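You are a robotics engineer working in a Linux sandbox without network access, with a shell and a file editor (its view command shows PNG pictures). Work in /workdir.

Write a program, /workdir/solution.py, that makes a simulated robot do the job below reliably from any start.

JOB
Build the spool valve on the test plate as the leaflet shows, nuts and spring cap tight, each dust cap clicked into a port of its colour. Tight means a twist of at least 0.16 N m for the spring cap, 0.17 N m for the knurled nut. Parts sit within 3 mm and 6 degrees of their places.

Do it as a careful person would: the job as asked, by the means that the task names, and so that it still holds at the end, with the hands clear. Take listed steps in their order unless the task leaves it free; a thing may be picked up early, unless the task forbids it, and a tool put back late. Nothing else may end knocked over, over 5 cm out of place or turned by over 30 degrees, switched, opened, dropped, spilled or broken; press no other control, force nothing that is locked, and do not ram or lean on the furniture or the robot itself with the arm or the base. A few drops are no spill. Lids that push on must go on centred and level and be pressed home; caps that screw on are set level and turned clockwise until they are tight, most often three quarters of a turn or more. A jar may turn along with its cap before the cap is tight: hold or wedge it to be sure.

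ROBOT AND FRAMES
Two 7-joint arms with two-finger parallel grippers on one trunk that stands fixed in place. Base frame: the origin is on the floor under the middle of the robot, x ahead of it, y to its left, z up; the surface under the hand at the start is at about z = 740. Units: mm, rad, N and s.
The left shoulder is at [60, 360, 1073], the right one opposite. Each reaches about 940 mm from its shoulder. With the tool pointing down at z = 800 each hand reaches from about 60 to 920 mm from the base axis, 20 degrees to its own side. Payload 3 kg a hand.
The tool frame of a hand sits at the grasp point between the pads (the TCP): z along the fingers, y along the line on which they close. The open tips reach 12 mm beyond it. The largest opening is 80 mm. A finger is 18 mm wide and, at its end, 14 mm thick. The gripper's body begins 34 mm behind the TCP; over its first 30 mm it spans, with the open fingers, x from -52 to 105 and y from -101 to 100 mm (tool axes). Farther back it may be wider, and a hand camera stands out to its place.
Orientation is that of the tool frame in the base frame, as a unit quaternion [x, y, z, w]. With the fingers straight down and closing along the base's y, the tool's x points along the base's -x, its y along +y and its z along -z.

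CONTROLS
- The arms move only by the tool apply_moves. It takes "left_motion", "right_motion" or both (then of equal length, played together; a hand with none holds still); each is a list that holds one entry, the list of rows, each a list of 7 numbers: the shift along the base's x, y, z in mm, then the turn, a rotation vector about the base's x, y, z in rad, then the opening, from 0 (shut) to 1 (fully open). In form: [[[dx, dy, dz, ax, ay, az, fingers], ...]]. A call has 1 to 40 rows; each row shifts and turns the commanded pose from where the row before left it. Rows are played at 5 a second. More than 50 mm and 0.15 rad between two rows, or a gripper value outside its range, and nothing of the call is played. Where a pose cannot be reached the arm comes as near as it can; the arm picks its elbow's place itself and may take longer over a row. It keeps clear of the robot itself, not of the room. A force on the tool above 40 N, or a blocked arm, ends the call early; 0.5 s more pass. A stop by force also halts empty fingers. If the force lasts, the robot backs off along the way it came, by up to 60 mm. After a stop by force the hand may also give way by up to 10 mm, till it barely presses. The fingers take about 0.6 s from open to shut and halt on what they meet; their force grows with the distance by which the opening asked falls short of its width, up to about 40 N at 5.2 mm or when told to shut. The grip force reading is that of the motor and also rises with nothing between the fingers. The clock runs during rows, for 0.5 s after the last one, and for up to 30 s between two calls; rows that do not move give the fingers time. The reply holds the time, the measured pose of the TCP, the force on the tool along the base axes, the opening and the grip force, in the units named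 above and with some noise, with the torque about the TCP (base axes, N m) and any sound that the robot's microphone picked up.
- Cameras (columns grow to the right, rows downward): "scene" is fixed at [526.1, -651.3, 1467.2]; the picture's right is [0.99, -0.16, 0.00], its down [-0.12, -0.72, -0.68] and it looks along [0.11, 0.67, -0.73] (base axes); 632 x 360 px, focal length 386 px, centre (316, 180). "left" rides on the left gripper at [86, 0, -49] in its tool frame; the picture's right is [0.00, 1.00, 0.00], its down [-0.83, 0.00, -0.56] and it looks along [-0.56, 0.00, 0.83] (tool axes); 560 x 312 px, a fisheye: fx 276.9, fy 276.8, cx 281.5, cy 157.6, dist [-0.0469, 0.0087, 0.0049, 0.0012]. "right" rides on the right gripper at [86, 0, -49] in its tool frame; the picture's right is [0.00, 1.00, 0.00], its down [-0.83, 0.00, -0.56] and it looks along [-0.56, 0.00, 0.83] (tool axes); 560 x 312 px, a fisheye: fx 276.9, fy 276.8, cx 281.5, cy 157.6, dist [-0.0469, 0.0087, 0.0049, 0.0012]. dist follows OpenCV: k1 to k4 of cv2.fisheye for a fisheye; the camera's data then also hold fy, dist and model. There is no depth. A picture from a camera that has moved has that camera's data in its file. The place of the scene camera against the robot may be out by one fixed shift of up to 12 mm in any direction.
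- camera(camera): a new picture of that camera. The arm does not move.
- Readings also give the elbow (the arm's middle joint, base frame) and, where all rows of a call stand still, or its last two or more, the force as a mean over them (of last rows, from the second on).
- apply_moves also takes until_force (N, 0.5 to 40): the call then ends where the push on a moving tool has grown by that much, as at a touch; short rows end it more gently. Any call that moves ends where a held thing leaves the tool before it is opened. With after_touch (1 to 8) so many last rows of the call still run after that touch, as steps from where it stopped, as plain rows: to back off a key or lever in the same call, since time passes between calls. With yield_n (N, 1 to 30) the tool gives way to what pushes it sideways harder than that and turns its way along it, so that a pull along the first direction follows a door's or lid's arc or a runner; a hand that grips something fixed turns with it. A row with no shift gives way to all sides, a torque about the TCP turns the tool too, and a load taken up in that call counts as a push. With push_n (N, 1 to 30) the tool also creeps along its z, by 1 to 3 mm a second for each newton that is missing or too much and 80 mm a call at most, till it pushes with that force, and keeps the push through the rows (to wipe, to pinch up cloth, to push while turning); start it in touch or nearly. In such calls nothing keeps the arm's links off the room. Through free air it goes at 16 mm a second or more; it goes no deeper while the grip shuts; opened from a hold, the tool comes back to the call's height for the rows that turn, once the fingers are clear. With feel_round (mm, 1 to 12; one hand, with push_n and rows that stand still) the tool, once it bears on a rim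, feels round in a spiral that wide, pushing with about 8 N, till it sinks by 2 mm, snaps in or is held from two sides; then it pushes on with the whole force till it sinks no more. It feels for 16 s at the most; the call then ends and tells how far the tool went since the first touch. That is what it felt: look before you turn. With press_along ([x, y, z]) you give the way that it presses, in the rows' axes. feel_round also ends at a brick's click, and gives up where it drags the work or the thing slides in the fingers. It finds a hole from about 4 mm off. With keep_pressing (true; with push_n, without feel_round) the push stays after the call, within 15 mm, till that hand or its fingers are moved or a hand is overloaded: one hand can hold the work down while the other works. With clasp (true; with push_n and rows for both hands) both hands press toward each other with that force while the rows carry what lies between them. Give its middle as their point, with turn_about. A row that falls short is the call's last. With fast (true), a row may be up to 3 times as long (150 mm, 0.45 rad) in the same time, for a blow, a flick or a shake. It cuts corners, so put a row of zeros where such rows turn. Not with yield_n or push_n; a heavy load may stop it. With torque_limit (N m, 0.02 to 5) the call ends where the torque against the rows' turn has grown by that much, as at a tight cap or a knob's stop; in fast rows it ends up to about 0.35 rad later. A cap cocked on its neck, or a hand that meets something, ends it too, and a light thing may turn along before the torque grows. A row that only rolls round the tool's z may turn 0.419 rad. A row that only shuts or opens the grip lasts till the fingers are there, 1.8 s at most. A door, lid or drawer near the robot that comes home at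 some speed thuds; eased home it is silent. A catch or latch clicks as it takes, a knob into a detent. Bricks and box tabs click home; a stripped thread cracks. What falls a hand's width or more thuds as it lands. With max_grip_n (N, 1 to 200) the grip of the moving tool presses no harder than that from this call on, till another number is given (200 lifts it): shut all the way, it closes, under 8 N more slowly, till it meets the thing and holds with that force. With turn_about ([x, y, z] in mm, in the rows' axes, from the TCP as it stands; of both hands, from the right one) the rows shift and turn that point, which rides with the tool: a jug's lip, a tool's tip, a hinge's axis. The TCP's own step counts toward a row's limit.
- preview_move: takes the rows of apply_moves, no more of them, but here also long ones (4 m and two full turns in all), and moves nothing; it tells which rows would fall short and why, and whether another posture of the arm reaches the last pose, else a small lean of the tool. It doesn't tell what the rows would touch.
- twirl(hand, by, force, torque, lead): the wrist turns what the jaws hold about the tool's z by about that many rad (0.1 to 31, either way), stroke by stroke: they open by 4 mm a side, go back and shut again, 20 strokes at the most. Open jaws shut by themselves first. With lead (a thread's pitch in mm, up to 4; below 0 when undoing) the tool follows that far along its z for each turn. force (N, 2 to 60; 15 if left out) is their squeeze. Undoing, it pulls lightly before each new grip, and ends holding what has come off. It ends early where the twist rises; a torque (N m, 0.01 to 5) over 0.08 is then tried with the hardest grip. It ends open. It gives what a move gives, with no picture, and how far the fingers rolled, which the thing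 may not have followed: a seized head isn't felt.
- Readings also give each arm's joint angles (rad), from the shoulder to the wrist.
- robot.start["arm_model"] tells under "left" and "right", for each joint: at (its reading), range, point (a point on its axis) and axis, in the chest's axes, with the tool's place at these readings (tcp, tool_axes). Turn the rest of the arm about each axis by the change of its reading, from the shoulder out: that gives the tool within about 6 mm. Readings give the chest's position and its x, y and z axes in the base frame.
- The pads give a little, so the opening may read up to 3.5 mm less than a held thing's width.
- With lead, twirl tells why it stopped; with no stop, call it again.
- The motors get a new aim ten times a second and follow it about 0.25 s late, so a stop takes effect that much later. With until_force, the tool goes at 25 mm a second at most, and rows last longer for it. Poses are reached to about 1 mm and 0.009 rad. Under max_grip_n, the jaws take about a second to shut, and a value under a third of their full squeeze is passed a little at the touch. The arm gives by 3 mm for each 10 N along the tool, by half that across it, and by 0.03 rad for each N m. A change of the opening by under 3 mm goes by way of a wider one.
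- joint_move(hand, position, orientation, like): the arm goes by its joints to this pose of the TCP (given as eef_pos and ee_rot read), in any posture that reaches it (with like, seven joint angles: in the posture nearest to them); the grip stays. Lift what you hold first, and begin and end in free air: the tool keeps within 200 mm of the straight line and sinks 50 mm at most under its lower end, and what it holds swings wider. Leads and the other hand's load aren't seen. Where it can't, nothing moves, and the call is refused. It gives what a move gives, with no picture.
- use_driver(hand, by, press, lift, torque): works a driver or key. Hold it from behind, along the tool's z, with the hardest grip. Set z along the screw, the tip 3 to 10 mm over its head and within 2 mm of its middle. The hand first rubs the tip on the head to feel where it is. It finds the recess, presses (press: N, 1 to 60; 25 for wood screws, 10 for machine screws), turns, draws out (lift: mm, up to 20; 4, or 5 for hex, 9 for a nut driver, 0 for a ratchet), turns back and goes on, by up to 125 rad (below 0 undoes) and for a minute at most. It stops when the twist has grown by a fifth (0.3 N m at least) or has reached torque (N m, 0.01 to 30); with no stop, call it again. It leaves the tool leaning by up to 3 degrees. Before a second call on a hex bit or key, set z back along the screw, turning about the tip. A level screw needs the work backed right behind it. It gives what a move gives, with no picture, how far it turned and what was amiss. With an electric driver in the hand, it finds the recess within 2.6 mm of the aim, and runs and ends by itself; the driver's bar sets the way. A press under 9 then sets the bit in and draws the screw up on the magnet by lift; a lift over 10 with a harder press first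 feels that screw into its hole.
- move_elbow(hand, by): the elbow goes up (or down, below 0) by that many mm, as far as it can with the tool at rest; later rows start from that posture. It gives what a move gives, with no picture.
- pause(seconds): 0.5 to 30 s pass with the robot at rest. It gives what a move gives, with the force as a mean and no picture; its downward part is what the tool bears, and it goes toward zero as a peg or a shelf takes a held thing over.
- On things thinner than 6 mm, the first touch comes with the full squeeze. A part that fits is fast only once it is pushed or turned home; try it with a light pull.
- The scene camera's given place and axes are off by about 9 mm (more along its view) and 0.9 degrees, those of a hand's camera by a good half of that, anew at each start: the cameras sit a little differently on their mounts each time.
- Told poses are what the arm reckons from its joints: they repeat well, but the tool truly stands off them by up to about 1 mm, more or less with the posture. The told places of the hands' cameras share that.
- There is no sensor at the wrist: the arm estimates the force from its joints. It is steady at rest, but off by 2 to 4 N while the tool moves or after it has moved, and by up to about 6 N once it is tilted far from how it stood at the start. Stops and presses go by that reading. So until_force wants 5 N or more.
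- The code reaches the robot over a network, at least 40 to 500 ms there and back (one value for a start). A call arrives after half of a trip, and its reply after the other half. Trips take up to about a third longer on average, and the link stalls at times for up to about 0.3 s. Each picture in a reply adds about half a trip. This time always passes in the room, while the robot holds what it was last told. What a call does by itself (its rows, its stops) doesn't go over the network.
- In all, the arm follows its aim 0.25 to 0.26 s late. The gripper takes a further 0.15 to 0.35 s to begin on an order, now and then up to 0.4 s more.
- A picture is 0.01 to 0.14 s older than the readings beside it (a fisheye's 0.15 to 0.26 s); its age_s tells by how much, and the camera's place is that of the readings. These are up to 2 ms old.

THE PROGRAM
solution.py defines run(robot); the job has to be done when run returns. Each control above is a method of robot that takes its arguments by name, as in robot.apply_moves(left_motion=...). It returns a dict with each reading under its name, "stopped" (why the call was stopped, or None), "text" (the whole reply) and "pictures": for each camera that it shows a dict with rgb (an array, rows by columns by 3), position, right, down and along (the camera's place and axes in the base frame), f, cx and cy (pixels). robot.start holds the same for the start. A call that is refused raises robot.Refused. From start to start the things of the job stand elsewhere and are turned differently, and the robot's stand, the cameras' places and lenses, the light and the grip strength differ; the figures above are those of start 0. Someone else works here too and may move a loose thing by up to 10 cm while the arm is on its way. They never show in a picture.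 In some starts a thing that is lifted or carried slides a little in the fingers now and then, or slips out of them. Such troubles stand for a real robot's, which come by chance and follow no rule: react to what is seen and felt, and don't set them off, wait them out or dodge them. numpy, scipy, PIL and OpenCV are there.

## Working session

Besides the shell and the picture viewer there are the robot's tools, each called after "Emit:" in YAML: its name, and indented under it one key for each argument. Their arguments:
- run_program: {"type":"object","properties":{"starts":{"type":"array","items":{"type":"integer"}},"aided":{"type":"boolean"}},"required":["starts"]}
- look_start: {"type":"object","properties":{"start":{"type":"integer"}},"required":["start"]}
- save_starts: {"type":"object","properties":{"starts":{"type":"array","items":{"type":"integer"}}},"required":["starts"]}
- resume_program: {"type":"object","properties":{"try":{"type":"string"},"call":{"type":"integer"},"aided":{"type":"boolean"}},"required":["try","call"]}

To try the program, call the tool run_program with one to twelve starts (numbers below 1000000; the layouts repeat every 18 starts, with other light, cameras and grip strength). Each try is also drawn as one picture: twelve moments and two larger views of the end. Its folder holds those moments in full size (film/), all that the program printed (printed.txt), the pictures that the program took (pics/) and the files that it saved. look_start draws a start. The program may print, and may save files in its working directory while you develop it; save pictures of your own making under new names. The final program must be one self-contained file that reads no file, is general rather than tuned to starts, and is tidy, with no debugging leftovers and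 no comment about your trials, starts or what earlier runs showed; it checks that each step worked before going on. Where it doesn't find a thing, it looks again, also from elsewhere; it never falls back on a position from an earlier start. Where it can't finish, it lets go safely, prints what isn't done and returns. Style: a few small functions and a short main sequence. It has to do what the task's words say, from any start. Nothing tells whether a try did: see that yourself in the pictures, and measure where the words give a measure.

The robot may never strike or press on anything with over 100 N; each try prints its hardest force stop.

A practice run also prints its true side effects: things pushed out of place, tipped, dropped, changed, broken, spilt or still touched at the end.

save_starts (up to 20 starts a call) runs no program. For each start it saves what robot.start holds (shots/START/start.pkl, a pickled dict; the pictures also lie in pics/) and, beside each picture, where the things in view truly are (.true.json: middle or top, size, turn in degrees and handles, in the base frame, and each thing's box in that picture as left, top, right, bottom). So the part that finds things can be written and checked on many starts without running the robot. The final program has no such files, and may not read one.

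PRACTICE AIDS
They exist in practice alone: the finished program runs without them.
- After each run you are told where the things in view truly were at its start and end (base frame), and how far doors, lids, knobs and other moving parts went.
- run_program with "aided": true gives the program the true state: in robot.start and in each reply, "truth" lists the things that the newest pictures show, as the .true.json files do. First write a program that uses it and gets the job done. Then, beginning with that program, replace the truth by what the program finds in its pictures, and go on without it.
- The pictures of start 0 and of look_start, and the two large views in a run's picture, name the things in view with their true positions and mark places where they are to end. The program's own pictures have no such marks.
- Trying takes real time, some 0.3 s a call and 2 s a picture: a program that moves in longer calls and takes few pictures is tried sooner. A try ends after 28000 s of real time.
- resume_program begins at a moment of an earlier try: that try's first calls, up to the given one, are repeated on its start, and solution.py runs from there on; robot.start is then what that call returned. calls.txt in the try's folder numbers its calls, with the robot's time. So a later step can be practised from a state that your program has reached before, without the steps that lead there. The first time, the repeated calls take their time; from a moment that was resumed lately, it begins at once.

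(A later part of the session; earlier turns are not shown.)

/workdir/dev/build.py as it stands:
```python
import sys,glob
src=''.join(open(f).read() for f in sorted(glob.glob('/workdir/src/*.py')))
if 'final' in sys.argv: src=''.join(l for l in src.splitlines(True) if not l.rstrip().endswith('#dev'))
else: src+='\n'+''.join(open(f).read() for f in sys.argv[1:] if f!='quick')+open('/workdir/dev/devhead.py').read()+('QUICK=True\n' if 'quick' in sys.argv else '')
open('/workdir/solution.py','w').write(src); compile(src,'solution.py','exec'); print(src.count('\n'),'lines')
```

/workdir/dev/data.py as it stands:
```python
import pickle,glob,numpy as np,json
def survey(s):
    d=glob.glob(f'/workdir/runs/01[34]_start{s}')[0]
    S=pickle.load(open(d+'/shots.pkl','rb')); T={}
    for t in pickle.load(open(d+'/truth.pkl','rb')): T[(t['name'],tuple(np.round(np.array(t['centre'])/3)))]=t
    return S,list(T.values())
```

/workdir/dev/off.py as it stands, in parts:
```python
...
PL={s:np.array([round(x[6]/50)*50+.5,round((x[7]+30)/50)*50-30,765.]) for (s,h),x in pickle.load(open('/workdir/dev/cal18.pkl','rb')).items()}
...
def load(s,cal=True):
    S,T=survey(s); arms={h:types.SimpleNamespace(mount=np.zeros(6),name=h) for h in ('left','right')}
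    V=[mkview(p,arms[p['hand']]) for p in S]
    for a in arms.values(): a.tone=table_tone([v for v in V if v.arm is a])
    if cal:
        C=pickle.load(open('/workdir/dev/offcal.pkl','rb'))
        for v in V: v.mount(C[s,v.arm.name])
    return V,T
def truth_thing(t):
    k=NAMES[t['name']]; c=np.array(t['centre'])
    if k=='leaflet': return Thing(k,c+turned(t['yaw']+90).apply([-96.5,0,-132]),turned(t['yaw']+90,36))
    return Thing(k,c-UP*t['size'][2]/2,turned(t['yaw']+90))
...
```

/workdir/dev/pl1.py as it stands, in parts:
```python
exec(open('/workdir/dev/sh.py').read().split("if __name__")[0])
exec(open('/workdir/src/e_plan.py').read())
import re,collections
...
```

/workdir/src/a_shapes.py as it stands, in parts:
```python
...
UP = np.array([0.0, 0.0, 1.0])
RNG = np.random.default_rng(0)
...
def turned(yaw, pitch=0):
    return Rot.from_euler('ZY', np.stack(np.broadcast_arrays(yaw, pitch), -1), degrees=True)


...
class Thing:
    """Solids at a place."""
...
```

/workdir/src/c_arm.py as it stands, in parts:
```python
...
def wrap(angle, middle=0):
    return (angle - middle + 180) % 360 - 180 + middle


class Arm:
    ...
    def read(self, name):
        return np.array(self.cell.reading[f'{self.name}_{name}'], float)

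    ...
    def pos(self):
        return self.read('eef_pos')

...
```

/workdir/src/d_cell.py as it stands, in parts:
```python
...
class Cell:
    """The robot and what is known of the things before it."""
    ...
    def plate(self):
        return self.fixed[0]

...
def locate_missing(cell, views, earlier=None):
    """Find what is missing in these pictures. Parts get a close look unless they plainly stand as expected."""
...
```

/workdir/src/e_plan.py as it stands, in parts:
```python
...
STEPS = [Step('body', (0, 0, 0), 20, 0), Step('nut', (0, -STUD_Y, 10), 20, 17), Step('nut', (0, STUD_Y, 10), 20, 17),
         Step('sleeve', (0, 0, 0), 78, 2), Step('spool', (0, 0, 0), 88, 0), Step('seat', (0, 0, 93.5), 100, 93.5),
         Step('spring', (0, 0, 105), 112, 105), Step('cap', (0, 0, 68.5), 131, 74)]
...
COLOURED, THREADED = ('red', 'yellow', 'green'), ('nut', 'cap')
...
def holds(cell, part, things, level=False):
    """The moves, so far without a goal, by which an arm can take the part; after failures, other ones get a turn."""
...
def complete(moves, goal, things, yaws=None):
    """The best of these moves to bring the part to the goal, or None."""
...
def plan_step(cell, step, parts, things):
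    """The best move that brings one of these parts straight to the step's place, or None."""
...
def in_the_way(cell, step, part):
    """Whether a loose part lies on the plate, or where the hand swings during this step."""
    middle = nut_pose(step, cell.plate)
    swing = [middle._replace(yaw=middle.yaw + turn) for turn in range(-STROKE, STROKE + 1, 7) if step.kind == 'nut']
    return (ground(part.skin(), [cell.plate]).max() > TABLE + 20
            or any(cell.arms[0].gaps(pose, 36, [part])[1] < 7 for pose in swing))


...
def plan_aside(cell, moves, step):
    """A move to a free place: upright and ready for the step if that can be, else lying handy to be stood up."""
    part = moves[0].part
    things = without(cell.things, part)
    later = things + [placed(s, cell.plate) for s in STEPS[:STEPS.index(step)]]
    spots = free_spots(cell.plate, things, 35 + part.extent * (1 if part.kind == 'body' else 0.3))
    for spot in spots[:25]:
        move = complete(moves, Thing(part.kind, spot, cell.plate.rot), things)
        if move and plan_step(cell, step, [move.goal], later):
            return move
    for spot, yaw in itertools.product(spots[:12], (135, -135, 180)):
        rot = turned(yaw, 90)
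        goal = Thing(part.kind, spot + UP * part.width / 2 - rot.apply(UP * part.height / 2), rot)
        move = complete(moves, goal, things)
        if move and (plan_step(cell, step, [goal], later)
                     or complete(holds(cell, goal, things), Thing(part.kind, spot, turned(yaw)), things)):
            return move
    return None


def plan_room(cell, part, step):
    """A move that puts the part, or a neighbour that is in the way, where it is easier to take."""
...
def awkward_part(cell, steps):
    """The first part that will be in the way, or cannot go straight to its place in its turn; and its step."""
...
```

```bash
cd /workdir && cat src/g_job.py dev/devhead.py
```

```text
# ---------------------------------------------------------------- the job

def empty_hands(cell, step):
    """Set down on the table what a hand still holds."""
    for arm in cell.arms:
        if arm.held and not arm.holding():
            let_go(arm)
        elif arm.held:
            move = plan_aside(cell, [Move(0, arm, from_hand(arm, arm.held), arm.pose)], step)
            if not move:
                raise Trouble(f'there is no room for the {arm.held.kind}')
            put_aside(cell, move)


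def make_room(cell, steps):
    """Move the parts that could not go straight to their places when their turn comes."""
    for _ in range(10):
        awkward = awkward_part(cell, steps)
        if not awkward:
            return
        move = plan_room(cell, *awkward)
        trace('ASIDE', describe(move))  #dev
        pick(cell, move)
        put_aside(cell, move)


def assemble(cell, step):
    """Put one part in, make it fast and see that it sits in its place."""
    move = step.kind not in cell.missing and plan_step(cell, step, cell.loose, cell.things)
    if not move:
        raise Trouble(f'the {step.kind} is not to be had')
    trace('STEP', describe(move))  #dev
    arm, clicks = move.arm, cell.clicks
    pick(cell, move)
    goal = insert(cell, move, step)
    if step.kind == 'nut':
        screw_nut(arm, step, goal)
    elif step.kind == 'cap':
        screw_cap(arm)
    elif step.kind in COLOURED:
        press_home(arm, clicks)
    else:
        let_go(arm)
    arm.rise(70)
    confirm(cell, arm, step)


def persist(cell, steps):
    """Do the first of these steps; after a mishap, take stock and try again."""
    for failures in range(8):
        cell.failures = failures
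        try:
            empty_hands(cell, steps[0])
            take_stock(cell)
            if failures or steps == STEPS:
                make_room(cell, steps)
            return assemble(cell, steps[0])
        except Trouble as trouble:
            print(f'Mishap: {trouble}.')
            trace('TROUBLE', trouble)  #dev
            for arm in cell.arms: arm.look()  #dev
    raise Trouble(f'the {steps[0].kind} could not be put in')


def run(robot):
    cell, steps = Cell(robot), list(STEPS)
    try:
        survey(cell)
        while steps:
            persist(cell, steps)
            steps.pop(0)
        print('The valve is built.')
    except Trouble as trouble:
        print(f'Stopped, as {trouble}. Not done: {", ".join(step.kind for step in steps)}.')
        with contextlib.suppress(Trouble):
            empty_hands(cell, steps[0])
    with contextlib.suppress(Trouble):
        cell.use(None)
import pickle, time
np.set_printoptions(precision=2, suppress=True, linewidth=200)
LOG = open('log.txt', 'w', buffering=1)
NAMES={'valve body':'body','bronze sleeve':'sleeve','passed spool':'spool','spring seat':'seat','coil spring':'spring','spring cap':'cap','knurled nut':'nut','red dust cap':'red','yellow dust cap':'yellow','green dust cap':'green','plug holder':'holder','leaflet':'leaflet'}
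JOINTS = open('joints.txt', 'w', buffering=1)
T0 = time.time(); QUICK = False
STATE = dict(t=0, n=0, truth=[], shots=[])
def fmt(a): return f'{float(a):.2f}' if isinstance(a, (float, np.floating)) else str(a)
def trace(*a): print(f"{STATE['t']:.0f}s/{time.time()-T0:.0f}/{time.process_time():.0f} #{STATE['n']}", *map(fmt, a), file=LOG)
def _logcall(cell, control, arguments):
    r = cell.reading; STATE['t'] = r['t']; STATE['n'] += 1
    print(STATE['n'], control, *[f"{a.name[0]} {a.pos.round()} y{a.pose.yaw:.0f} p{a.pose.pitch:.0f} el {a.read('elbow').round()} q {a.read('joint angles')}" for a in cell.arms], file=JOINTS)
    extra = [l for l in r['text'].split('\n') if l and not l.startswith(('t:', 'left_', 'right_', 'chest', 'stops so far', 'left joints', 'right joints'))]
    opts = {k: v for k, v in arguments.items() if 'motion' not in k and k not in ('seconds', 'max_grip_n')}
    if extra or (opts and opts != {'until_force': 7}):
        h = arguments.get('hand') or ('left' if 'left_motion' in arguments else 'right')
        trace('  >', control if control != 'apply_moves' else '', opts, h[0], np.array(r[h + '_eef_pos']), 'F', r[h + '_ft_force'], 'T', r[h + '_torque'][2], 'w', r[h + '_grip_width'], [e.split('; the commanded')[0].replace('the force on the tool changed by as much as was asked','FORCE')[:260] for e in extra])
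def _record(cell, arm, r):
    STATE['n'] += 1; p = dict(r['pictures'][arm.name]); truth = r.get('truth') or []
    p.update(hand=arm.name, tcp=arm.pos, quat=arm.read('ee_rot'), width=float(arm.read('grip_width')), mount=arm.mount.copy(), tone=arm.tone, truth=truth, t=STATE['t'],
             things=[(t.kind, t.pos, t.rot.as_quat()) for t in cell.things], held=arm.held and (arm.held.kind, arm.held.pos, arm.held.rot.as_quat()), plate=arm.plate and (arm.plate.pos, arm.plate.yaw))
    p['rgb'] = cv2.imencode('.png', p['rgb'])[1]; STATE['shots'].append(p)
    for t in truth: STATE['truth'] = [q for q in STATE['truth'] if q['name'] != t['name'] or (NAMES[t['name']] in ('nut', 'yellow') and np.linalg.norm(np.subtract(q['centre'], t['centre'])) > 3)] + [t]
def _compare(cell, tag, thing, *more):
    T = [t for t in STATE['truth'] if NAMES[t['name']] == thing.kind]; note = ''
    if T and thing.kind != 'leaflet':
        t = min(T[::-1], key=lambda t: np.linalg.norm(t['centre'] - thing.middle)); note = f"err {thing.middle - t['centre']} tilt {t['tilt']} yaw {t['yaw']}"
    trace(f"[{len(STATE['shots']) - 1}]", tag, thing.kind, thing.pos, f'yaw {thing.yaw:.1f} tilt {np.degrees(np.arccos(np.clip(thing.axes[2, 2], -1, 1))):.1f}', note, *more)
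Cell.logcall, Cell.record, Cell.compare = _logcall, _record, _compare
def describe(m): return f"{m.part.kind} {m.part.pos} up {m.part.upright} {m.arm.name} y{wrap(m.grasp.yaw):.0f} p{m.grasp.pitch:.0f} > y{wrap(m.release.yaw):.0f} p{m.release.pitch:.0f} at {m.goal.pos} cost {m.cost:.1f}"
_run = run
def run(robot):
    try: _run(robot)
    except Exception:
        import traceback; traceback.print_exc(file=LOG); print('CRASH')
    finally: import resource; trace('end', resource.getrusage(0).ru_maxrss // 1024, 'MB'); pickle.dump(STATE['shots'], open('shots.pkl', 'wb'))
def detail(*a): pass
```

```bash
cd /workdir && python3 dev/build.py && cat dev/o3.py && echo ---- && cat dev/off.py && echo ---- && cat dev/p1.py && echo ---- && cat dev/p2.py && echo ---- && cat dev/p3.py && echo --- && cat dev/x2.py && cat dev/ins.py && cat dev/sh.py
```

```text
1348 lines
exec(open('/workdir/dev/off.py').read())
import collections
ORDER=['leaflet','holder','body','sleeve','red','green','yellow','yellow','cap','spool','nut','nut','seat','spring']
def job(a):
    global trace,RNG
    s,seed=a; RNG=np.random.default_rng(seed)
    V,T=load(s); TT=[truth_thing(t) for t in T]; known=[Thing('plate',PL[s])]; R=[]
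    for k in ORDER:
        O=[]; trace=lambda *a: O.append(a)
        t,plain=find(k,V,known)
        if t is None: print(a,k,'NONE',flush=True); continue
        tr=min([q for q in TT if q.kind==k],key=lambda q:np.linalg.norm(q.pos-t.pos)); err=np.linalg.norm((tr.middle-t.middle)[:2])
        O.sort(key=lambda o:-o[5]-o[6]); far=lambda o:min(np.linalg.norm((o[3]-q.pos)[:2]) for q in TT if q.kind==k)>(60 if o[2]==90 else 20)
        alt=[o[5]+o[6] for o in O if far(o)]; rest=[o[5]+o[6] for o in O if not far(o) and o[2]!=O[0][2]]
        if err>(8 if k=='leaflet' else 4.5) or (not t.upright and k!='leaflet'): print(a,k,O[0][2],O[0][5:],f'err {err:.0f}',flush=True)
        R.append((k,O[0][5],O[0][6],O[0][5]+O[0][6]-max(alt+[0]),O[0][5]+O[0][6]-max(rest+[0]),err))
        known.append(t)
    return R
from multiprocessing import Pool
A=collections.defaultdict(list)
with Pool(2) as P:
    for R in P.imap(job,[(s,seed) for seed in range(int(sys.argv[1]),int(sys.argv[2])) for s in range(18)]):
        for r in R: A[r[0]].append(r[1:])
for k,a in A.items(): a=np.array(a); print(f'{k:8} min colour, edges, margin place, margin rest',a.min(0)[:4],'max err',a[:,4].max().round(1))
----
import sys,time; sys.path.insert(0,'/workdir/dev')
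exec(open('/workdir/src/a_shapes.py').read()); exec(open('/workdir/src/b_vision.py').read())
def trace(*a): pass
def detail(*a): trace(*a)
from data import *; from mont import mont
import types,os
np.set_printoptions(precision=2, suppress=True, linewidth=170)
NAMES={'valve body':'body','bronze sleeve':'sleeve','passed spool':'spool','spring seat':'seat','coil spring':'spring','spring cap':'cap','knurled nut':'nut','red dust cap':'red','yellow dust cap':'yellow','green dust cap':'green','plug holder':'holder','leaflet':'leaflet'}
PL={s:np.array([round(x[6]/50)*50+.5,round((x[7]+30)/50)*50-30,765.]) for (s,h),x in pickle.load(open('/workdir/dev/cal18.pkl','rb')).items()}
def mkview(p,arm):
    arm.pos=np.array(p['tcp']); arm.rot=Rot.from_quat(p['quat']); return View(p,arm,p['width'])
def table_tone(views):
    G=np.stack(np.meshgrid(np.arange(380,800,10.),np.arange(-450,420,10.),[740.]),-1).reshape(1,-1,3)
    return np.median(np.vstack([sample(v.tones,v.project(G))[v.within(v.project(G))] for v in views]),0)
def load(s,cal=True):
    S,T=survey(s); arms={h:types.SimpleNamespace(mount=np.zeros(6),name=h) for h in ('left','right')}
    V=[mkview(p,arms[p['hand']]) for p in S]
    for a in arms.values(): a.tone=table_tone([v for v in V if v.arm is a])
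    if cal:
        C=pickle.load(open('/workdir/dev/offcal.pkl','rb'))
        for v in V: v.mount(C[s,v.arm.name])
    return V,T
def truth_thing(t):
    k=NAMES[t['name']]; c=np.array(t['centre'])
    if k=='leaflet': return Thing(k,c+turned(t['yaw']+90).apply([-96.5,0,-132]),turned(t['yaw']+90,36))
    return Thing(k,c-UP*t['size'][2]/2,turned(t['yaw']+90))
def draw(v,things):
    im=v.picture['rgb'].copy()
    for t in things:
        for p in v.project(t.outline(v.eye)[0]):
            if v.within(p): im[int(round(p[1])),int(round(p[0]))]=(255,0,255)
    return im[::-1,::-1]
----
import glob,sys
exec(open('/workdir/dev/off.py').read())
for f in ('c_arm','d_cell','e_plan'): exec(open(f'/workdir/src/{f}.py').read())
def d(m): return f"{m.arm.name[0]} y{wrap(m.grasp.yaw):.0f} p{m.grasp.pitch:.0f}>{wrap(m.release.yaw):.0f},{m.release.pitch:.0f} c{m.cost:.1f}"+tight(m)
def tight(m):
    o=''
    for n,p in (('G',m.grasp),('R',m.release.shifted(UP*(4 if m.part.kind=='sleeve' else 0)))):
        th=without(TH,m.part); g=m.arm.gaps(p,opening_for(m.part),th)[1:]
        o+=''.join(f' {n}:{t.kind}{x:.1f}' for t,x in zip(th,g) if x<6 and not (n=='R' and t.kind in('plate',) ) and not (n=='R' and m.part.kind in('sleeve','spool')))
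    return o
def job(s):
    S,T=survey0(s); TT=[truth_thing(t) for t in T]; t0=time.time()
    for t,q in zip(list(TT),T):
        if q['tilt']>45 and t.kind=='yellow': TT[TT.index(t)]=Thing('yellow',np.array(q['centre'])-turned(HEAD,90).apply(UP*11),turned(HEAD,90))
    cell=Cell(types.SimpleNamespace(start={})); cell.fixed=[Thing('plate',PL[s])]+[t for t in TT if t.kind in('leaflet','holder')]; cell.loose=[t for t in TT if t.kind not in('leaflet','holder')]
    out=f'{s}: '
    parts,built=list(cell.loose),[]
    for step in STEPS:
        global TH; TH=cell.fixed+built+parts; m=plan_step(cell,step,parts,TH)
        part=m.part if m else next(p for p in parts if p.kind==step.kind); parts.remove(part)
        if m: out+=f'{step.kind[:4]} {d(m)}; ' if tight(m) or '-v' in sys.argv else ''
        else:
            TH=cell.things; H=holds(cell,part,cell.things); m=H and plan_aside(cell,H,step)
            out+=f'\n    ASIDE {step.kind} {part.pos[:2]} '+(f'{d(m)} to {m.goal.pos} up {m.goal.upright}; ' if m else f'NONE {len(H)}!!!; ')
            if m: cell.loose.remove(part); cell.loose.append(m.goal)
        built.append(placed(step,cell.plate))
    return out+f' {time.time()-t0:.0f}s'
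from data import survey as survey0
HEAD=49
from multiprocessing import Pool
with Pool(2) as P:
    for o in P.imap(job,[int(a) for a in sys.argv[1:] if a!='-v'] or range(18)): print(o)
----
exec(open('/workdir/dev/p1.py').read().split('from multiprocessing')[0])
def setup(s):
    S,T=survey0(s); TT=[truth_thing(t) for t in T]
    for t,q in zip(list(TT),T):
        if q['tilt']>45 and t.kind=='yellow': TT[TT.index(t)]=Thing('yellow',np.array(q['centre'])-turned(HEAD,90).apply(UP*11),turned(HEAD,90))
    cell=Cell(types.SimpleNamespace(start={})); cell.fixed=[Thing('plate',PL[s])]+[t for t in TT if t.kind in('leaflet','holder')]; cell.loose=[t for t in TT if t.kind not in('leaflet','holder')]
    return cell
if __name__=='__main__':
  c=setup(5); part=[t for t in c.loose if t.kind=='spring'][0]; arm=c.arms[0]
  for p in (15,25,33):
    for y in (-60,-45,-30,-20,-5,10,30):
        po=Pose(part.pos+UP*25,y,p); g=arm.gaps(po,29,c.things)[1:]; print(p,y,round(arm.spare_reach(po)),[(t.kind,round(x)) for t,x in zip(c.things,g) if x<8 and t is not part])
  c=setup(13); part=[t for t in c.loose if not t.upright][0]
  for m in holds(c,part,c.things): print(m.cost,m.arm.name,m.grasp)
  for yaw in (180,135,-135,90,-90):
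    rot=turned(yaw,90); goal=Thing('yellow',np.array([500,0,749.7])-rot.apply(UP*11),rot); H=holds(c,goal,c.fixed); print(yaw,[(round(m.cost,1),m.arm.name[0],round(m.grasp.yaw),m.grasp.pitch) for m in H if m.grasp.pitch])
    for m in H:
        if m.grasp.pitch: 
            p=release_pose(m.grasp.holding(goal),Thing('yellow',[500,0,740]),0); print('  ',p,m.arm.gaps(p,28,[]))
----
exec(open('/workdir/dev/p2.py').read().split("if __name__")[0])
def job(s):
    global TH
    cell=setup(s); out=f'{s}: '; t0=time.time()
    for i in range(12):
        x=shut_in(cell,STEPS)
        if not x: break
        TH=cell.things
        try: m=plan_room(cell,*x)
        except Trouble as e: out+=str(e)+'!!!'; break
        out+=f'\n   ({x[0].kind}) {m.part.kind} {m.part.pos[:2]} {d(m)} to {m.goal.pos} up {m.goal.upright}'
        cell.loose.remove(m.part); cell.loose.append(m.goal)
    out+='\n   '
    for step in STEPS:
        TH=cell.things; m=plan_step(cell,step,cell.loose,TH)
        if not m: out+='FAIL'; break
        if m.grasp.pitch and step.kind not in COLOURED or abs(m.grasp.pitch)>30: out+=f'{step.kind} {d(m)}; '
        cell.loose.remove(m.part); cell.fixed.append(m.goal)
    return out+f' {time.time()-t0:.0f}s'
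from multiprocessing import Pool
with Pool(2) as P:
    for o in P.imap(job,[int(a) for a in sys.argv[1:] if a!='-v'] or range(18)): print(o)
---
def run(robot):
    cell = Cell(robot)
    for arm in cell.arms: arm.look = lambda: None
    for k in range(2):
        for arm in cell.arms:
            t = cell.reading['t']; r = cell.call('move_elbow', hand=arm.name, by=100); print(r['t'] - t, r['text'][-200:])
        overview(cell)
    for arm in cell.arms:
        t = cell.reading['t']; r = cell.call('joint_move', hand=arm.name, position=arm.home.pos.tolist(), orientation=arm.home.rot.as_quat().tolist(), like=[-0.2, -0.45, 0, 2.65, 0, 1.0, -0.2]); print(r['t'] - t, r['text'][-200:])
    overview(cell)
import sys,re,glob
# compact summary of runs; -v lists every step
for d in sorted(glob.glob(f'/workdir/runs/{sys.argv[1]}'),key=lambda d:int(d.split('start')[-1])):
    L=open(d+'/log.txt').read().split('\n'); out=''; steps=[]; forces=[]
    for l in L:
        if l.count(' ')<2: continue
        t=l.split('s/')[0]; l=l.split(' ',2)[2].strip()
        if l.startswith(('STEP','ASIDE')): w=l.split(); steps.append([t+' '+('aside ' if w[0]=='ASIDE' else '')+w[1][:6]+' '+re.search(r'(left|right).*?p-?\d+ > y-?\d+',l).group(0).replace('left','L').replace('right','R')+':',w[0]=='ASIDE'])
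        elif not steps: steps.append(['survey',False])
        def add(s,odd=False): steps[-1][0]+=' '+s; steps[-1][1]|=odd
        if l.startswith('foot'): add('f'+l.split()[1])
        elif l.startswith('shut'): forces.append(float(l.split()[-1]))
        elif l.startswith('sighting'):
            e,c=map(float,re.search(r'edges (\S+) colour (\S+)',l).groups()); dv=[float(x) for x in re.search(r'\[(.*)\]',l).group(1).split()]
            add(f'(e{e:.2f} c{c:.2f} d{dv[0]:.0f},{dv[1]:.0f},{dv[2]:.1f})',e+c<.78 or abs(dv[2])>2.8 or max(map(abs,dv))>4)
        elif ' hold ' in l:
            s=float(re.search(r'slide (\S+)',l).group(1)); c=float(l.split()[-1])
            if s<-1.2: add(f'slide{s}',True)
        elif ' found ' in l and len(steps)>1: add('found '+l.split()[2],True)
        elif 'feel_round' in l: add('FEEL'+('+' if 'stopped' in l else '-'),True)
        elif 'TROUBLE' in l: add(l[:110],True)
        elif 'twirl' in l: add('tw'+re.search(r'rolled: ([-\d.]+)',l).group(1)[:4]+('!' if 'torque asked' in l else ''))
        elif 'torque_limit' in l: add('T'+('!'+re.search(r'row (\d+)',l).group(1) if 'stopped' in l else '-'),'stopped' not in l)
        if 'heard' in l: h=re.search(r"heard: ([^']*)",l).group(1); add(h,h!='snap')
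        if 'passed its limit' in l or 'blocked' in l: add('HARD',True)
    print('==',d.split('/')[-1],f'grip {min(forces or [0]):.0f}-{max(forces or [0]):.0f}',sum('] placed ' in l for l in L),'placed',L[-2][:60] if len(L)>1 else '')
    for s,odd in steps:
        if odd or '-v' in sys.argv: print('  ',s)
import sys,glob,pickle
exec(open('/workdir/dev/off.py').read())
for f in ('c_arm',): exec(open(f'/workdir/src/{f}.py').read())
def shots(run):
    S=pickle.load(open(glob.glob(f'/workdir/runs/{run}')[0]+'/shots.pkl','rb'))
    return S
def view(p):
    if p['rgb'].ndim<3: p['rgb']=cv2.imdecode(p['rgb'],1)
    arm=types.SimpleNamespace(mount=p['mount'],tone=p['tone'],name=p['hand'],pos=p['tcp'],rot=Rot.from_quat(p['quat']))
    v=View(p,arm,p['width']); v.things=[Thing(k,q,Rot.from_quat(r)) for k,q,r in p['things']]
    v.held=p['held'] and from_hand(arm,Thing(p['held'][0],p['held'][1],Rot.from_quat(p['held'][2])))
    v.truth=[truth_thing(t) for t in p['truth']]
    return v
if __name__=='__main__':
    ims=[];L=[];run=None
    for a in sys.argv[1:]:
        if '_' in a: run=a; S=shots(a)
        elif a[0]!='-':
            v=view(S[int(a)]); ims.append(draw(v,(([v.held] if v.held else [])+v.things*('-t' in sys.argv)) if '-d' in sys.argv else [])); L.append(run+' '+a)
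    mont(ims,'/workdir/dev/sh.png',3,L)
```

```bash
cd /workdir && cat > dev/p4.py <<'EOF'
import glob,sys
exec(open('/workdir/dev/off.py').read())
for f in ('c_arm','d_cell','e_plan'): exec(open(f'/workdir/src/{f}.py').read())
from data import survey as survey0
HEAD=49
def d(m): return f"{m.arm.name[0]} y{wrap(m.grasp.yaw):.0f} p{m.grasp.pitch:.0f}>{wrap(m.release.yaw):.0f},{m.release.pitch:.0f} c{m.cost:.1f}"
def setup(s):
    S,T=survey0(s); TT=[truth_thing(t) for t in T]
    for t,q in zip(list(TT),T):
        if q['tilt']>45 and t.kind=='yellow': TT[TT.index(t)]=Thing('yellow',np.array(q['centre'])-turned(HEAD,90).apply(UP*11),turned(HEAD,90))
    cell=Cell(types.SimpleNamespace(start={})); cell.fixed=[Thing('plate',PL[s]),Thing('walls',PL[s])]+[t for t in TT if t.kind in('leaflet','holder')]; cell.loose=[t for t in TT if t.kind not in('leaflet','holder')]
    return cell
def job(s):
    cell=setup(s); out=f'{s}: '; t0=time.time()
    for i in range(12):
        x=awkward_part(cell,STEPS)
        if not x: break
        try: m=plan_room(cell,*x)
        except Trouble as e: out+=str(e)+'!!!'; break
        out+=f'\n   ({x[0].kind}/{x[1].kind}) {m.part.kind} {m.part.pos[:2]} {d(m)} to {m.goal.pos} up {m.goal.upright}'
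        cell.loose.remove(m.part); cell.loose.append(m.goal)
    out+='\n   '
    for step in STEPS:
        m=plan_step(cell,step,cell.loose,cell.things)
        if not m: out+='FAIL'; break
        if m.grasp.pitch and step.kind not in COLOURED or abs(m.grasp.pitch)>30 or m.cost>6: out+=f'{step.kind} {d(m)}; '
        cell.loose.remove(m.part); cell.fixed.append(m.goal)
    return out+f' {time.time()-t0:.0f}s'
if __name__=='__main__':
  from multiprocessing import Pool
  with Pool(2) as P:
    for o in P.imap(job,[int(a) for a in sys.argv[1:]] or range(18)): print(o,flush=True)
EOF
OMP_NUM_THREADS=1 timeout 550 python3 dev/p4.py
```

```text
0: 
   seat l y-142 p-15>-90,-15 c4.8;  20s
1: 
    18s
2: 
   (sleeve/sleeve) sleeve [770.  35.] l y-60 p0>-90,0 c0.7 to [440.5  30.  740. ] up True
    24s
3: 
   (green/green) green [709.   9.] l y0 p0>-90,0 c0.8 to [440.5  20.  740. ] up True
   seat l y-45 p15>-75,15 c4.8;  40s
4: 
   body r y7 p33>0,33 c3.8;  28s
5: 
   (sleeve/sleeve) sleeve [765.  59.] l y-68 p0>-90,0 c0.5 to [490.5 -30.  740. ] up True
   (nut/nut) nut [ 860. -151.] r y22 p15>75,15 c3.4 to [ 490.5 -150.   740. ] up True
   (cap/cap) cap [811.  -9.] l y-38 p25>-90,25 c3.3 to [400.5  60.  740. ] up True
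   spring l y-38 p25>-75,25 c4.2;  17s
6: 
   (nut/nut) nut [ 836. -207.] r y-8 p15>75,15 c3.4 to [ 430.5 -120.   740. ] up True
   yellow l y150 p-28>-105,-28 c8.5;  18s
7: 
   (nut/nut) nut [805. -55.] r y22 p15>75,15 c3.2 to [ 400.5 -140.   740. ] up True
   yellow r y0 p-15>150,-15 c8.2;  20s
8: 
   (nut/nut) nut [ 500. -164.] r y120 p0>90,0 c0.8 to [430.5 110.  740. ] up True
   (nut/nut) nut [ 759. -154.] l y172 p-45>-75,-45 c6.6 to [460.5 230.  740. ] up True
   yellow r y38 p33>60,33 c3.3;  18s
9: 
    21s
10: 
    19s
11: 
    18s
12: 
   (sleeve/sleeve) sleeve [794.   6.] r y45 p25>75,25 c2.9 to [430.5 -80.  740. ] up True
   (nut/nut) nut [800. -44.] r y38 p15>90,15 c3.3 to [490.5  40.  740. ] up True
   yellow r y90 p33>60,33 c3.8;  23s
13: 
   (nut/nut) nut [ 844. -112.] r y45 p15>75,15 c3.8 to [510.5 -80.  740. ] up True
   (cap/cap) cap [ 864. -237.] r y30 p25>90,25 c3.1 to [480.5  40.  740. ] up True
   (yellow/yellow) yellow [ 758.78 -241.3 ] r y49 p0>135,0 c0.7 to [ 458.28 -207.78  749.7 ] up False
   sleeve r y45 p15>60,15 c5.6; spool l y-52 p25>-60,25 c4.5; seat l y-15 p25>-60,25 c4.5; spring l y-60 p25>-45,25 c3.8; yellow r y135 p-50>60,40 c3.3;  17s
14: 
   (sleeve/sleeve) sleeve [747.  33.] l y-68 p0>-105,0 c0.8 to [ 410.5 -110.   740. ] up True
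    20s
15: 
   (cap/cap) cap [ 855. -279.] r y22 p15>75,15 c2.7 to [ 540.5 -110.   740. ] up True
   body r y36 p33>0,33 c4.3; spool l y-68 p25>-60,25 c4.5; seat l y-60 p25>-60,25 c4.3; yellow r y82 p33>60,33 c3.4;  21s
16: 
    13s
17: 
    18s
```

```bash
cd /workdir && cat > dev/tmp.py <<'EOF'
exec(open('/workdir/dev/p4.py').read().split("if __name__")[0])
c=setup(8); print(c.plate.pos)
for t in c.things: print(t.kind,t.pos,round(t.yaw))
for st in STEPS[1:3]:
    print(st.place,[(p.kind,p.pos) for p in c.loose if in_the_way(c,st,p)])
for p in c.loose:
    if p.kind=='nut':
        print(p.pos,[(round(m.cost,1),m.arm.name[0],round(m.grasp.yaw),m.grasp.pitch) for m in holds(c,p,c.things)][:8])
EOF
OMP_NUM_THREADS=1 python3 dev/tmp.py; python3 dev/ins.py 018_start8 -v | head -8
```

```text
[700.5 170.  765. ]
plate [700.5 170.  765. ] 0
walls [700.5 170.  765. ] 0
holder [ 611. -105.  740.] 0
leaflet [923.74 172.73 741.  ] -4
body [815. 353. 740.] -128
sleeve [552. 366. 740.] -21
spool [629. 409. 740.] -37
seat [548.  112.  740.5] -17
spring [578. 256. 740.] -80
cap [806.  139.  740.5] -40
nut [ 500. -164.  740.] -167
nut [ 759. -154.  740.] 39
red [ 640. -225.  740.] -99
yellow [837. -28. 740.] 72
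yellow [ 545. -186.  740.] 19
green [700. -70. 740.] 161
(0, -58, 10) []
(0, 58, 10) []
[ 500. -164.  740.] [(np.float64(0.2), 'r', 120, 0), (np.float64(2.8), 'r', 120, -15), (np.float64(2.8), 'r', 120, 15), (np.float64(3.2), 'r', 120, 25), (np.float64(3.2), 'r', 120, -28), (np.float64(3.5), 'r', 8, 33), (np.float64(3.8), 'r', 128, -45)]
[ 759. -154.  740.] [(np.float64(0.0), 'r', 60, 0), (np.float64(2.5), 'r', 60, 15), (np.float64(2.6), 'r', 98, -15), (np.float64(2.8), 'r', 60, 25), (np.float64(3.0), 'r', 105, -28), (np.float64(3.1), 'r', 60, 33), (np.float64(4.2), 'r', 120, -45), (np.float64(6.5), 'l', 172, -45)]
== 018_start8 grip 22-23 12 placed 1239s/1927/68 #668 end 255 MB
   survey
   77 aside nut R y60 p0 > y105: (e0.56 c0.71 d-0,-0,0.0)
   140 body L y-38 p0 > y-90: (e0.58 c0.49 d0,0,0.0) f-0.37 (e0.53 c0.56 d0,0,0.9)
   184 nut L y-75 p0 > y-80: (e0.54 c0.71 d-1,0,0.0) f0.62 T!22 (e0.70 c0.03 d0,0,0.5)
   405 nut L y-52 p0 > y90: (e0.53 c0.71 d-1,1,0.0) f0.76 T!8 (e0.64 c0.60 d0,0,0.0)
   624 sleeve L y-30 p0 > y-60: (e0.57 c0.70 d-1,2,0.0) thud TROUBLE the left arm did not get to [701. 170. 951.]: stopped in row 10 (left hand): the held thing left the t found sleeve
   704 aside sleeve L y-116 p0 > y-135: (e0.52 c0.15 d0,-0,0.0)
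```

```bash
cd /workdir && grep -n "across\|self.home =" runs/018_start0/solution.py; python3 dev/ins.py 018_start8 -v | tail -9; grep -n "STEP nut" runs/018_start8/log.txt; grep -n "ASIDE" runs/018_start*/log.txt
```

```text
330:        across = (view.project(points + 0.1 * ways) - pixels)[:, ::-1] * [1, -1]
333:            across = across[seen] / (np.linalg.norm(across[seen], axis=1, keepdims=True) + 1e-9)
334:            edges.append((view, view.slopes(blur), points[seen] - thing.middle, np.float32(across)))
338:        for view, slopes, points, across in edges:
341:            slope = np.linalg.norm(dx * across[:, :1] + dy * across[:, 1:], axis=2)
523:        self.home = Pose(np.array([400, 430 * side, 1060]), 0, 0)
564:        roll, across = abs(self.roll(pose)), np.linalg.norm((pose.pos - self.home.pos * [1, -1, 1])[:2])
565:        if spare < 8 or roll > 156 or across < 270:
616:        """Go up, across at the lowest height that clears everything, and down to the goal."""
   768 sleeve L y-68 p0 > y-60: (e0.56 c0.69 d0,-0,0.0) f1.96 (e0.61 c0.31 d0,0,2.2)
   817 spool L y-38 p0 > y-60: (e0.40 c0.92 d0,-1,0.0) f1.66 (e0.50 c0.98 d0,0,1.4)
   859 seat L y-30 p0 > y-60: (e0.54 c0.90 d-0,-0,0.0) f1.11 (e0.55 c0.86 d0,0,3.5) (e0.43 c0.81 d0,0,1.4)
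   905 spring L y0 p0 > y-60: (e0.43 c0.72 d2,0,0.0) f0.40 (e0.48 c0.93 d0,0,1.1)
   943 cap L y-60 p0 > y-60: (e0.26 c0.99 d0,0,0.0) f0.76 tw12.0 tw7.08! (e0.47 c0.91 d0,0,1.2)
   1078 red L y-68 p15 > y-45: (e0.65 c0.91 d-0,-1,0.0) f0.73 snap (e0.57 c0.76 d0,0,2.3)
   1114 yellow L y-90 p15 > y-60: (e0.61 c0.77 d-1,-1,0.0) f1.12 snap (e0.63 c0.71 d0,0,2.3)
   1157 yellow R y38 p33 > y60: (e0.63 c0.86 d0,-0,0.0) f0.34 snap (e0.66 c0.49 d0,0,-0.1)
   1196 green R y68 p0 > y75: (e0.66 c0.81 d0,-1,0.0) f0.24 snap (e0.49 c0.65 d0,0,0.3)
37:184s/352/42 #113 STEP nut [430.48 150.15 740.  ] up True left y-75 p0 > y-80 p0 at [700.65 111.52 774.76] cost 0.9
49:405s/669/43 #190 STEP nut [ 500.12 -164.94  740.  ] up True left y-52 p0 > y90 p0 at [700.49 227.52 774.76] cost 6.0
runs/018_start13/log.txt:47:140s/290/39 #77 ASIDE nut [ 843.82 -111.78  740.  ] up True right y45 p15 > y75 p15 at [490. -90. 740.] cost 3.8
runs/018_start13/log.txt:54:173s/333/41 #104 ASIDE cap [ 864.3  -236.01  740.  ] up True right y30 p25 > y90 p25 at [490.  30. 740.] cost 3.0
runs/018_start13/log.txt:61:206s/379/45 #131 ASIDE yellow [ 758.61 -241.13  749.7 ] up False right y49 p0 > y135 p0 at [ 467.78 -217.78  749.7 ] cost 0.7
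runs/018_start3/log.txt:19:85s/240/51 #59 ASIDE green [709.2    8.46 740.  ] up True left y0 p0 > y-90 p0 at [430.  30. 740.] cost 0.8
runs/018_start5/log.txt:33:121s/261/36 #69 ASIDE nut [ 860.68 -150.85  740.  ] up True right y30 p15 > y90 p15 at [490. -30. 740.] cost 3.4
runs/018_start5/log.txt:40:160s/313/39 #97 ASIDE cap [811.96  -9.44 740.  ] up True right y52 p33 > y75 p33 at [ 490. -150.  740.] cost 3.3
runs/018_start6/log.txt:33:134s/285/40 #68 ASIDE nut [ 837.4  -207.67  740.  ] up True right y-8 p15 > y75 p15 at [ 430. -120.  740.] cost 3.4
runs/018_start6/log.txt:97:839s/1231/54 #391 ASIDE spool [675.75 224.55 751.  ] up False left y-64 p0 > y-45 p0 at [ 525. -185.  751.] cost 1.5
runs/018_start6/log.txt:105:892s/1300/56 #433 ASIDE spool [652.19 241.31 751.  ] up False left y-70 p0 > y-45 p0 at [ 525. -185.  751.] cost 1.6
runs/018_start6/log.txt:109:896s/1307/57 #438 ASIDE spool [652.19 241.31 751.  ] up False left y-70 p0 > y-45 p0 at [ 525. -185.  751.] cost 5.4
runs/018_start7/log.txt:19:80s/244/37 #59 ASIDE nut [806.23 -54.87 740.  ] up True right y22 p15 > y75 p15 at [ 400. -120.  740.] cost 3.2
runs/018_start7/log.txt:26:142s/319/48 #84 ASIDE yellow [ 751.68 -124.45  740.  ] up True right y0 p0 > y90 p0 at [430.  60. 740.] cost 2.2
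runs/018_start8/log.txt:19:77s/229/35 #59 ASIDE nut [ 758.99 -154.67  740.  ] up True right y60 p0 > y105 p0 at [430. 150. 740.] cost 0.8
runs/018_start8/log.txt:82:704s/1105/49 #332 ASIDE sleeve [656.31 392.38 753.8 ] up False left y-116 p0 > y-135 p0 at [490.94 240.94 753.8 ] cost 1.5
runs/018_start8/log.txt:89:734s/1146/50 #356 ASIDE sleeve [490.38 241.75 753.8 ] up False left y-135 p-50 > y-60 p40 at [460. 210. 740.] cost 4.7
```

```bash
cd /workdir && python3 - <<'EOF'
p='src/e_plan.py'; s=open(p).read()
old=s[s.index("    for spot in spots[:25]:"):s.index("    for spot, yaw in itertools.product(spots[:12]")]
new='''    standing = [complete(moves[:6], Thing(part.kind, spot, cell.plate.rot), things) for spot in spots[:25]]
    for move in sorted(filter(None, standing), key=lambda move: move.cost + standing.index(move) / 8):
        if plan_step(cell, step, [move.goal], later):
            return move
'''
s=s.replace(old,new)
s=s.replace('''    standing = [complete(moves[:6], Thing(part.kind, spot, cell.plate.rot), things) for spot in spots[:25]]
    for move in sorted(filter(None, standing), key=lambda move: move.cost + standing.index(move) / 8):
''','''    standing = [complete(moves, Thing(part.kind, spot, cell.plate.rot), things) for spot in spots[:25]]
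    for _, move in sorted((move.cost + rank / 8, move) for rank, move in enumerate(standing) if move):
''')
open(p,'w').write(s)
EOF
OMP_NUM_THREADS=1 timeout 550 python3 dev/p4.py 2 3 5 6 7 8 12 13 14 15
```

```text
2: 
   (sleeve/sleeve) sleeve [770.  35.] l y-60 p0>-90,0 c0.7 to [440.5  30.  740. ] up True
    17s
3: 
   (green/green) green [709.   9.] l y0 p0>-90,0 c0.8 to [440.5  20.  740. ] up True
   seat l y-45 p15>-75,15 c4.8;  28s
5: 
   (sleeve/sleeve) sleeve [765.  59.] l y-68 p0>-90,0 c0.5 to [490.5 -30.  740. ] up True
   (nut/nut) nut [ 860. -151.] r y22 p15>75,15 c3.4 to [ 490.5 -150.   740. ] up True
   (cap/cap) cap [811.  -9.] l y-38 p25>-90,25 c3.3 to [400.5  60.  740. ] up True
   spring l y-38 p25>-75,25 c4.2;  12s
6: 
   (nut/nut) nut [ 836. -207.] r y-8 p15>75,15 c3.4 to [ 430.5 -120.   740. ] up True
   yellow l y150 p-28>-105,-28 c8.5;  12s
7: 
   (nut/nut) nut [805. -55.] r y22 p15>75,15 c3.2 to [ 400.5 -140.   740. ] up True
   yellow r y0 p-15>150,-15 c8.2;  13s
8: 
   (nut/nut) nut [ 500. -164.] r y120 p0>90,0 c0.8 to [430.5 110.  740. ] up True
   (nut/nut) nut [ 759. -154.] r y60 p0>90,0 c0.1 to [490.5  20.  740. ] up True
   yellow r y38 p33>60,33 c3.3;  13s
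12: 
   (sleeve/sleeve) sleeve [794.   6.] r y45 p25>75,25 c2.9 to [430.5 -80.  740. ] up True
   (nut/nut) nut [800. -44.] r y38 p15>90,15 c3.2 to [490.5  10.  740. ] up True
   yellow r y90 p33>60,33 c3.8;  16s
13: 
   (nut/nut) nut [ 844. -112.] r y45 p15>75,15 c3.8 to [510.5 -80.  740. ] up True
   (cap/cap) cap [ 864. -237.] r y30 p25>60,25 c2.9 to [ 450.5 -200.   740. ] up True
   (yellow/yellow) yellow [ 758.78 -241.3 ] r y49 p0>135,0 c0.7 to [488.28  32.22 749.7 ] up False
   sleeve r y45 p15>60,15 c5.6; spool l y-52 p25>-60,25 c4.5; seat l y-15 p25>-60,25 c4.5; spring l y-60 p25>-45,25 c3.8; yellow r y135 p-50>60,40 c3.4;  12s
14: 
   (sleeve/sleeve) sleeve [747.  33.] l y-68 p0>-105,0 c0.8 to [ 410.5 -110.   740. ] up True
    14s
15: 
   (cap/cap) cap [ 855. -279.] r y22 p15>75,15 c2.7 to [ 540.5 -110.   740. ] up True
   body r y36 p33>0,33 c4.3; spool l y-68 p25>-60,25 c4.5; seat l y-60 p25>-60,25 c4.3; yellow r y82 p33>60,33 c3.4;  15s
```

```bash
cd /workdir && cat > dev/o7.py <<'EOF'
exec(open('/workdir/dev/off.py').read())
for f in ('c_arm','d_cell'): exec(open(f'/workdir/src/{f}.py').read())
import collections
def job(a):
    global trace,RNG,examine,find
    s,seed=a; RNG=np.random.default_rng(seed); t0=time.time()
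    V,T=load(s); TT=[truth_thing(t) for t in T]; R=[]; out=[]
    cell=Cell(types.SimpleNamespace(start={})); cell.fixed=[Thing('plate',PL[s]),Thing('walls',PL[s])]
    O=[]; trace=lambda *a: O.append(a)
    def compare(tag,t,score,plain,moved):
        k=t.kind; tr=min([q for q in TT if q.kind==k],key=lambda q:np.linalg.norm(q.pos-t.pos)); err=np.linalg.norm((tr.middle-t.middle)[:2])
        far=lambda o:min(np.linalg.norm((o[3]-q.middle)[:2]) for q in TT if q.kind==k)>(60 if o[2] not in (0,180) else 20)
        Q=[o for o in O if o[1]==k]; O.clear()
        alt=[o[5]+o[6] for o in Q if far(o)]; rest=[o[5]+o[6] for o in Q if not far(o) and o[2]!=0]
        if err>(8 if k=='leaflet' else 4.5) or ((not t.upright or not plain) and k!='leaflet'): out.append(f'{k} up {t.upright} plain {plain} score {score:.2f} err {err:.0f}')
        R.append((k,score,score-max(alt+[0]),score-max(rest+[0]),err))
    cell.compare=compare; examine=lambda c,p: None
    locate_missing(cell,V)
    if out or cell.missing: print(a,out,'MISSING' if cell.missing else '',cell.missing,f'{time.time()-t0:.0f}s',flush=True)
    return R
from multiprocessing import Pool
A=collections.defaultdict(list)
with Pool(2) as P:
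    for R in P.imap(job,[(s,seed) for seed in range(int(sys.argv[1]),int(sys.argv[2])) for s in (map(int,sys.argv[3:]) if sys.argv[3:] else range(18))]):
        for r in R: A[r[0]].append(r[1:])
for k,a in A.items(): a=np.array(a); print(f'{k:8} min score, margin place, margin rest',a.min(0)[:3],'max err',a[:,3].max().round(1))
EOF
time OMP_NUM_THREADS=1 timeout 570 python3 dev/o7.py 0 1
```

```text
multiprocessing.pool.RemoteTraceback: 
"""
Traceback (most recent call last):
  File "/workdir/dev/o7.py", line 7, in job
    V,T=load(s); TT=[truth_thing(t) for t in T]; R=[]; out=[]
        ~~~~^^^
  File "<string>", line 16, in load
  File "<string>", line 165, in survey
  File "<string>", line 58, in overview
AttributeError: 'int' object has no attribute 'arms'
"""

The above exception was the direct cause of the following exception:

Traceback (most recent call last):
  File "/workdir/dev/o7.py", line 24, in <module>
    for R in P.imap(job,[(s,seed) for seed in range(int(sys.argv[1]),int(sys.argv[2])) for s in (map(int,sys.argv[3:]) if sys.argv[3:] else range(18))]):
             ~~~~~~^^^^^^^^^^^^^^^^^^^^^^^^^^^^^^^^^^^^^^^^^^^^^^^^^^^^^^^^^^^^^^^^^^^^^^^^^^^^^^^^^^^^^^^^^^^^^^^^^^^^^^^^^^^^^^^^^^^^^^^^^^^^^^^^^^^^^
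AttributeError: 'int' object has no attribute 'arms'

real	0m0.395s
user	0m0.322s
sys	0m0.067s
```

```bash
cd /workdir && sed -i 's/^from data import \*; from mont import mont/from data import *; from data import survey as survey0; from mont import mont/; s/S,T=survey(s); arms/S,T=survey0(s); arms/' dev/off.py && time OMP_NUM_THREADS=1 timeout 570 python3 dev/o7.py 0 1
```

```text
(13, 0) ['yellow up False plain False score 0.94 err 2']  [] 28s
leaflet  min score, margin place, margin rest [0.93 0.93 0.93] max err 6.2
holder   min score, margin place, margin rest [0.92 0.33 0.92] max err 1.3
body     min score, margin place, margin rest [0.85 0.34 0.05] max err 1.6
sleeve   min score, margin place, margin rest [0.79 0.45 0.04] max err 1.6
red      min score, margin place, margin rest [0.87 0.87 0.16] max err 1.3
green    min score, margin place, margin rest [0.99 0.99 0.16] max err 1.4
yellow   min score, margin place, margin rest [0.85 0.85 0.  ] max err 2.3
cap      min score, margin place, margin rest [0.7  0.29 0.08] max err 1.6
spool    min score, margin place, margin rest [0.76 0.76 0.12] max err 2.0
nut      min score, margin place, margin rest [0.84 0.84 0.11] max err 1.7
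seat     min score, margin place, margin rest [0.93 0.93 0.13] max err 2.7
spring   min score, margin place, margin rest [0.62 0.62 0.07] max err 3.6
real	3m59.859s
user	7m30.168s
sys	0m19.229s
```

```bash
cd /workdir && for f in runs/01[3-9]*/log.txt; do grep -H -B12 "TROUBLE.*\(held thing left\|slipped\)" $f | grep "shut\|held thing left\|TROUBLE" | grep -v "TROUBLE the .* arm did" | cut -c1-230; done 2>/dev/null | sed 's/runs\///; s/log.txt//' | head -50
```

```text
017_start10/-206s/1083/85 #147 [34] shut nut [ 423.7  -192.4   739.87] yaw -72.9 tilt 0.0 err [-1.3  -1.4  -0.13] tilt 0 yaw -66.0 held [-0.02  0.22 17.03] 23.7 29.4
017_start10/-208s/1086/85 #149   >  {} r [ 424.  -192.3  772. ] F [1.1, -0.2, 2.3] T -0.08 w 0.00 ['stopped in row 1 (right hand): the held thing left the tool']
017_start14/-166s/1020/84 #112 [28] shut nut [ 482.73 -381.74  740.22] yaw 107.8 tilt 0.0 err [-0.27 -0.74  0.22] tilt 0 yaw -48.0 held [-0.3  -0.35 17.27] 24.0 41.0
017_start14/-171s/1026/85 #117   >  {} r [ 482.7 -382.2  787.9] F [0.1, 0.1, -0.5] T -0.15 w 0.00 ['stopped in row 1 (right hand): the held thing left the tool']
018_start13/-224s/398/45 #144 shut [15.23  0.28  4.67] 18.5 39.2
018_start13/-259s/450/49 #173 shut [ 0.04 -0.2  60.44] 43.9 38.8
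018_start13/-263s/456/49 #176   >  {} r [752.  -80.  876.2] F [-0.8, 0.7, 0.7] T 0.01 w 0.00 ['stopped in row 6 (right hand): the held thing left the tool']
018_start13/-931s/1413/64 #486 shut [ 6.53  0.35 14.79] 27.7 38.9
018_start13/-936s/1423/64 #489   >  {} l [751.6 -80.6 902.2] F [0.8, 1.7, -0.4] T -0.20 w 0.00 ['heard: thud', 'stopped in row 12 (left hand): the held thing left the tool']
018_start4/-835s/1307/70 #392 shut [-0.25  0.72 22.18] 19.5 35.2
018_start4/-838s/1311/70 #395   >  {} r [569.6  22.3 853.8] F [0.1, -0.9, 1.1] T 0.19 w 0.00 ['stopped in row 3 (right hand): the held thing left the tool']
018_start6/-732s/1090/50 #314 shut [  0.51   0.63 100.74] 21.8 21.6
018_start6/-737s/1098/50 #317   >  {} l [690.8  43.  975.8] F [2.5, 0.5, -1.3] T -0.11 w 0.00 ['heard: thud', 'stopped in row 11 (left hand): the held thing left the tool']
018_start8/-645s/1019/44 #285 shut [ 0.09 -0.83 88.89] 27.5 21.5
018_start8/-650s/1025/44 #288   >  {} l [701.  169.  959.2] F [0.5, 1.9, -0.6] T 0.23 w 0.00 ['heard: thud', 'stopped in row 10 (left hand): the held thing left the tool']
```

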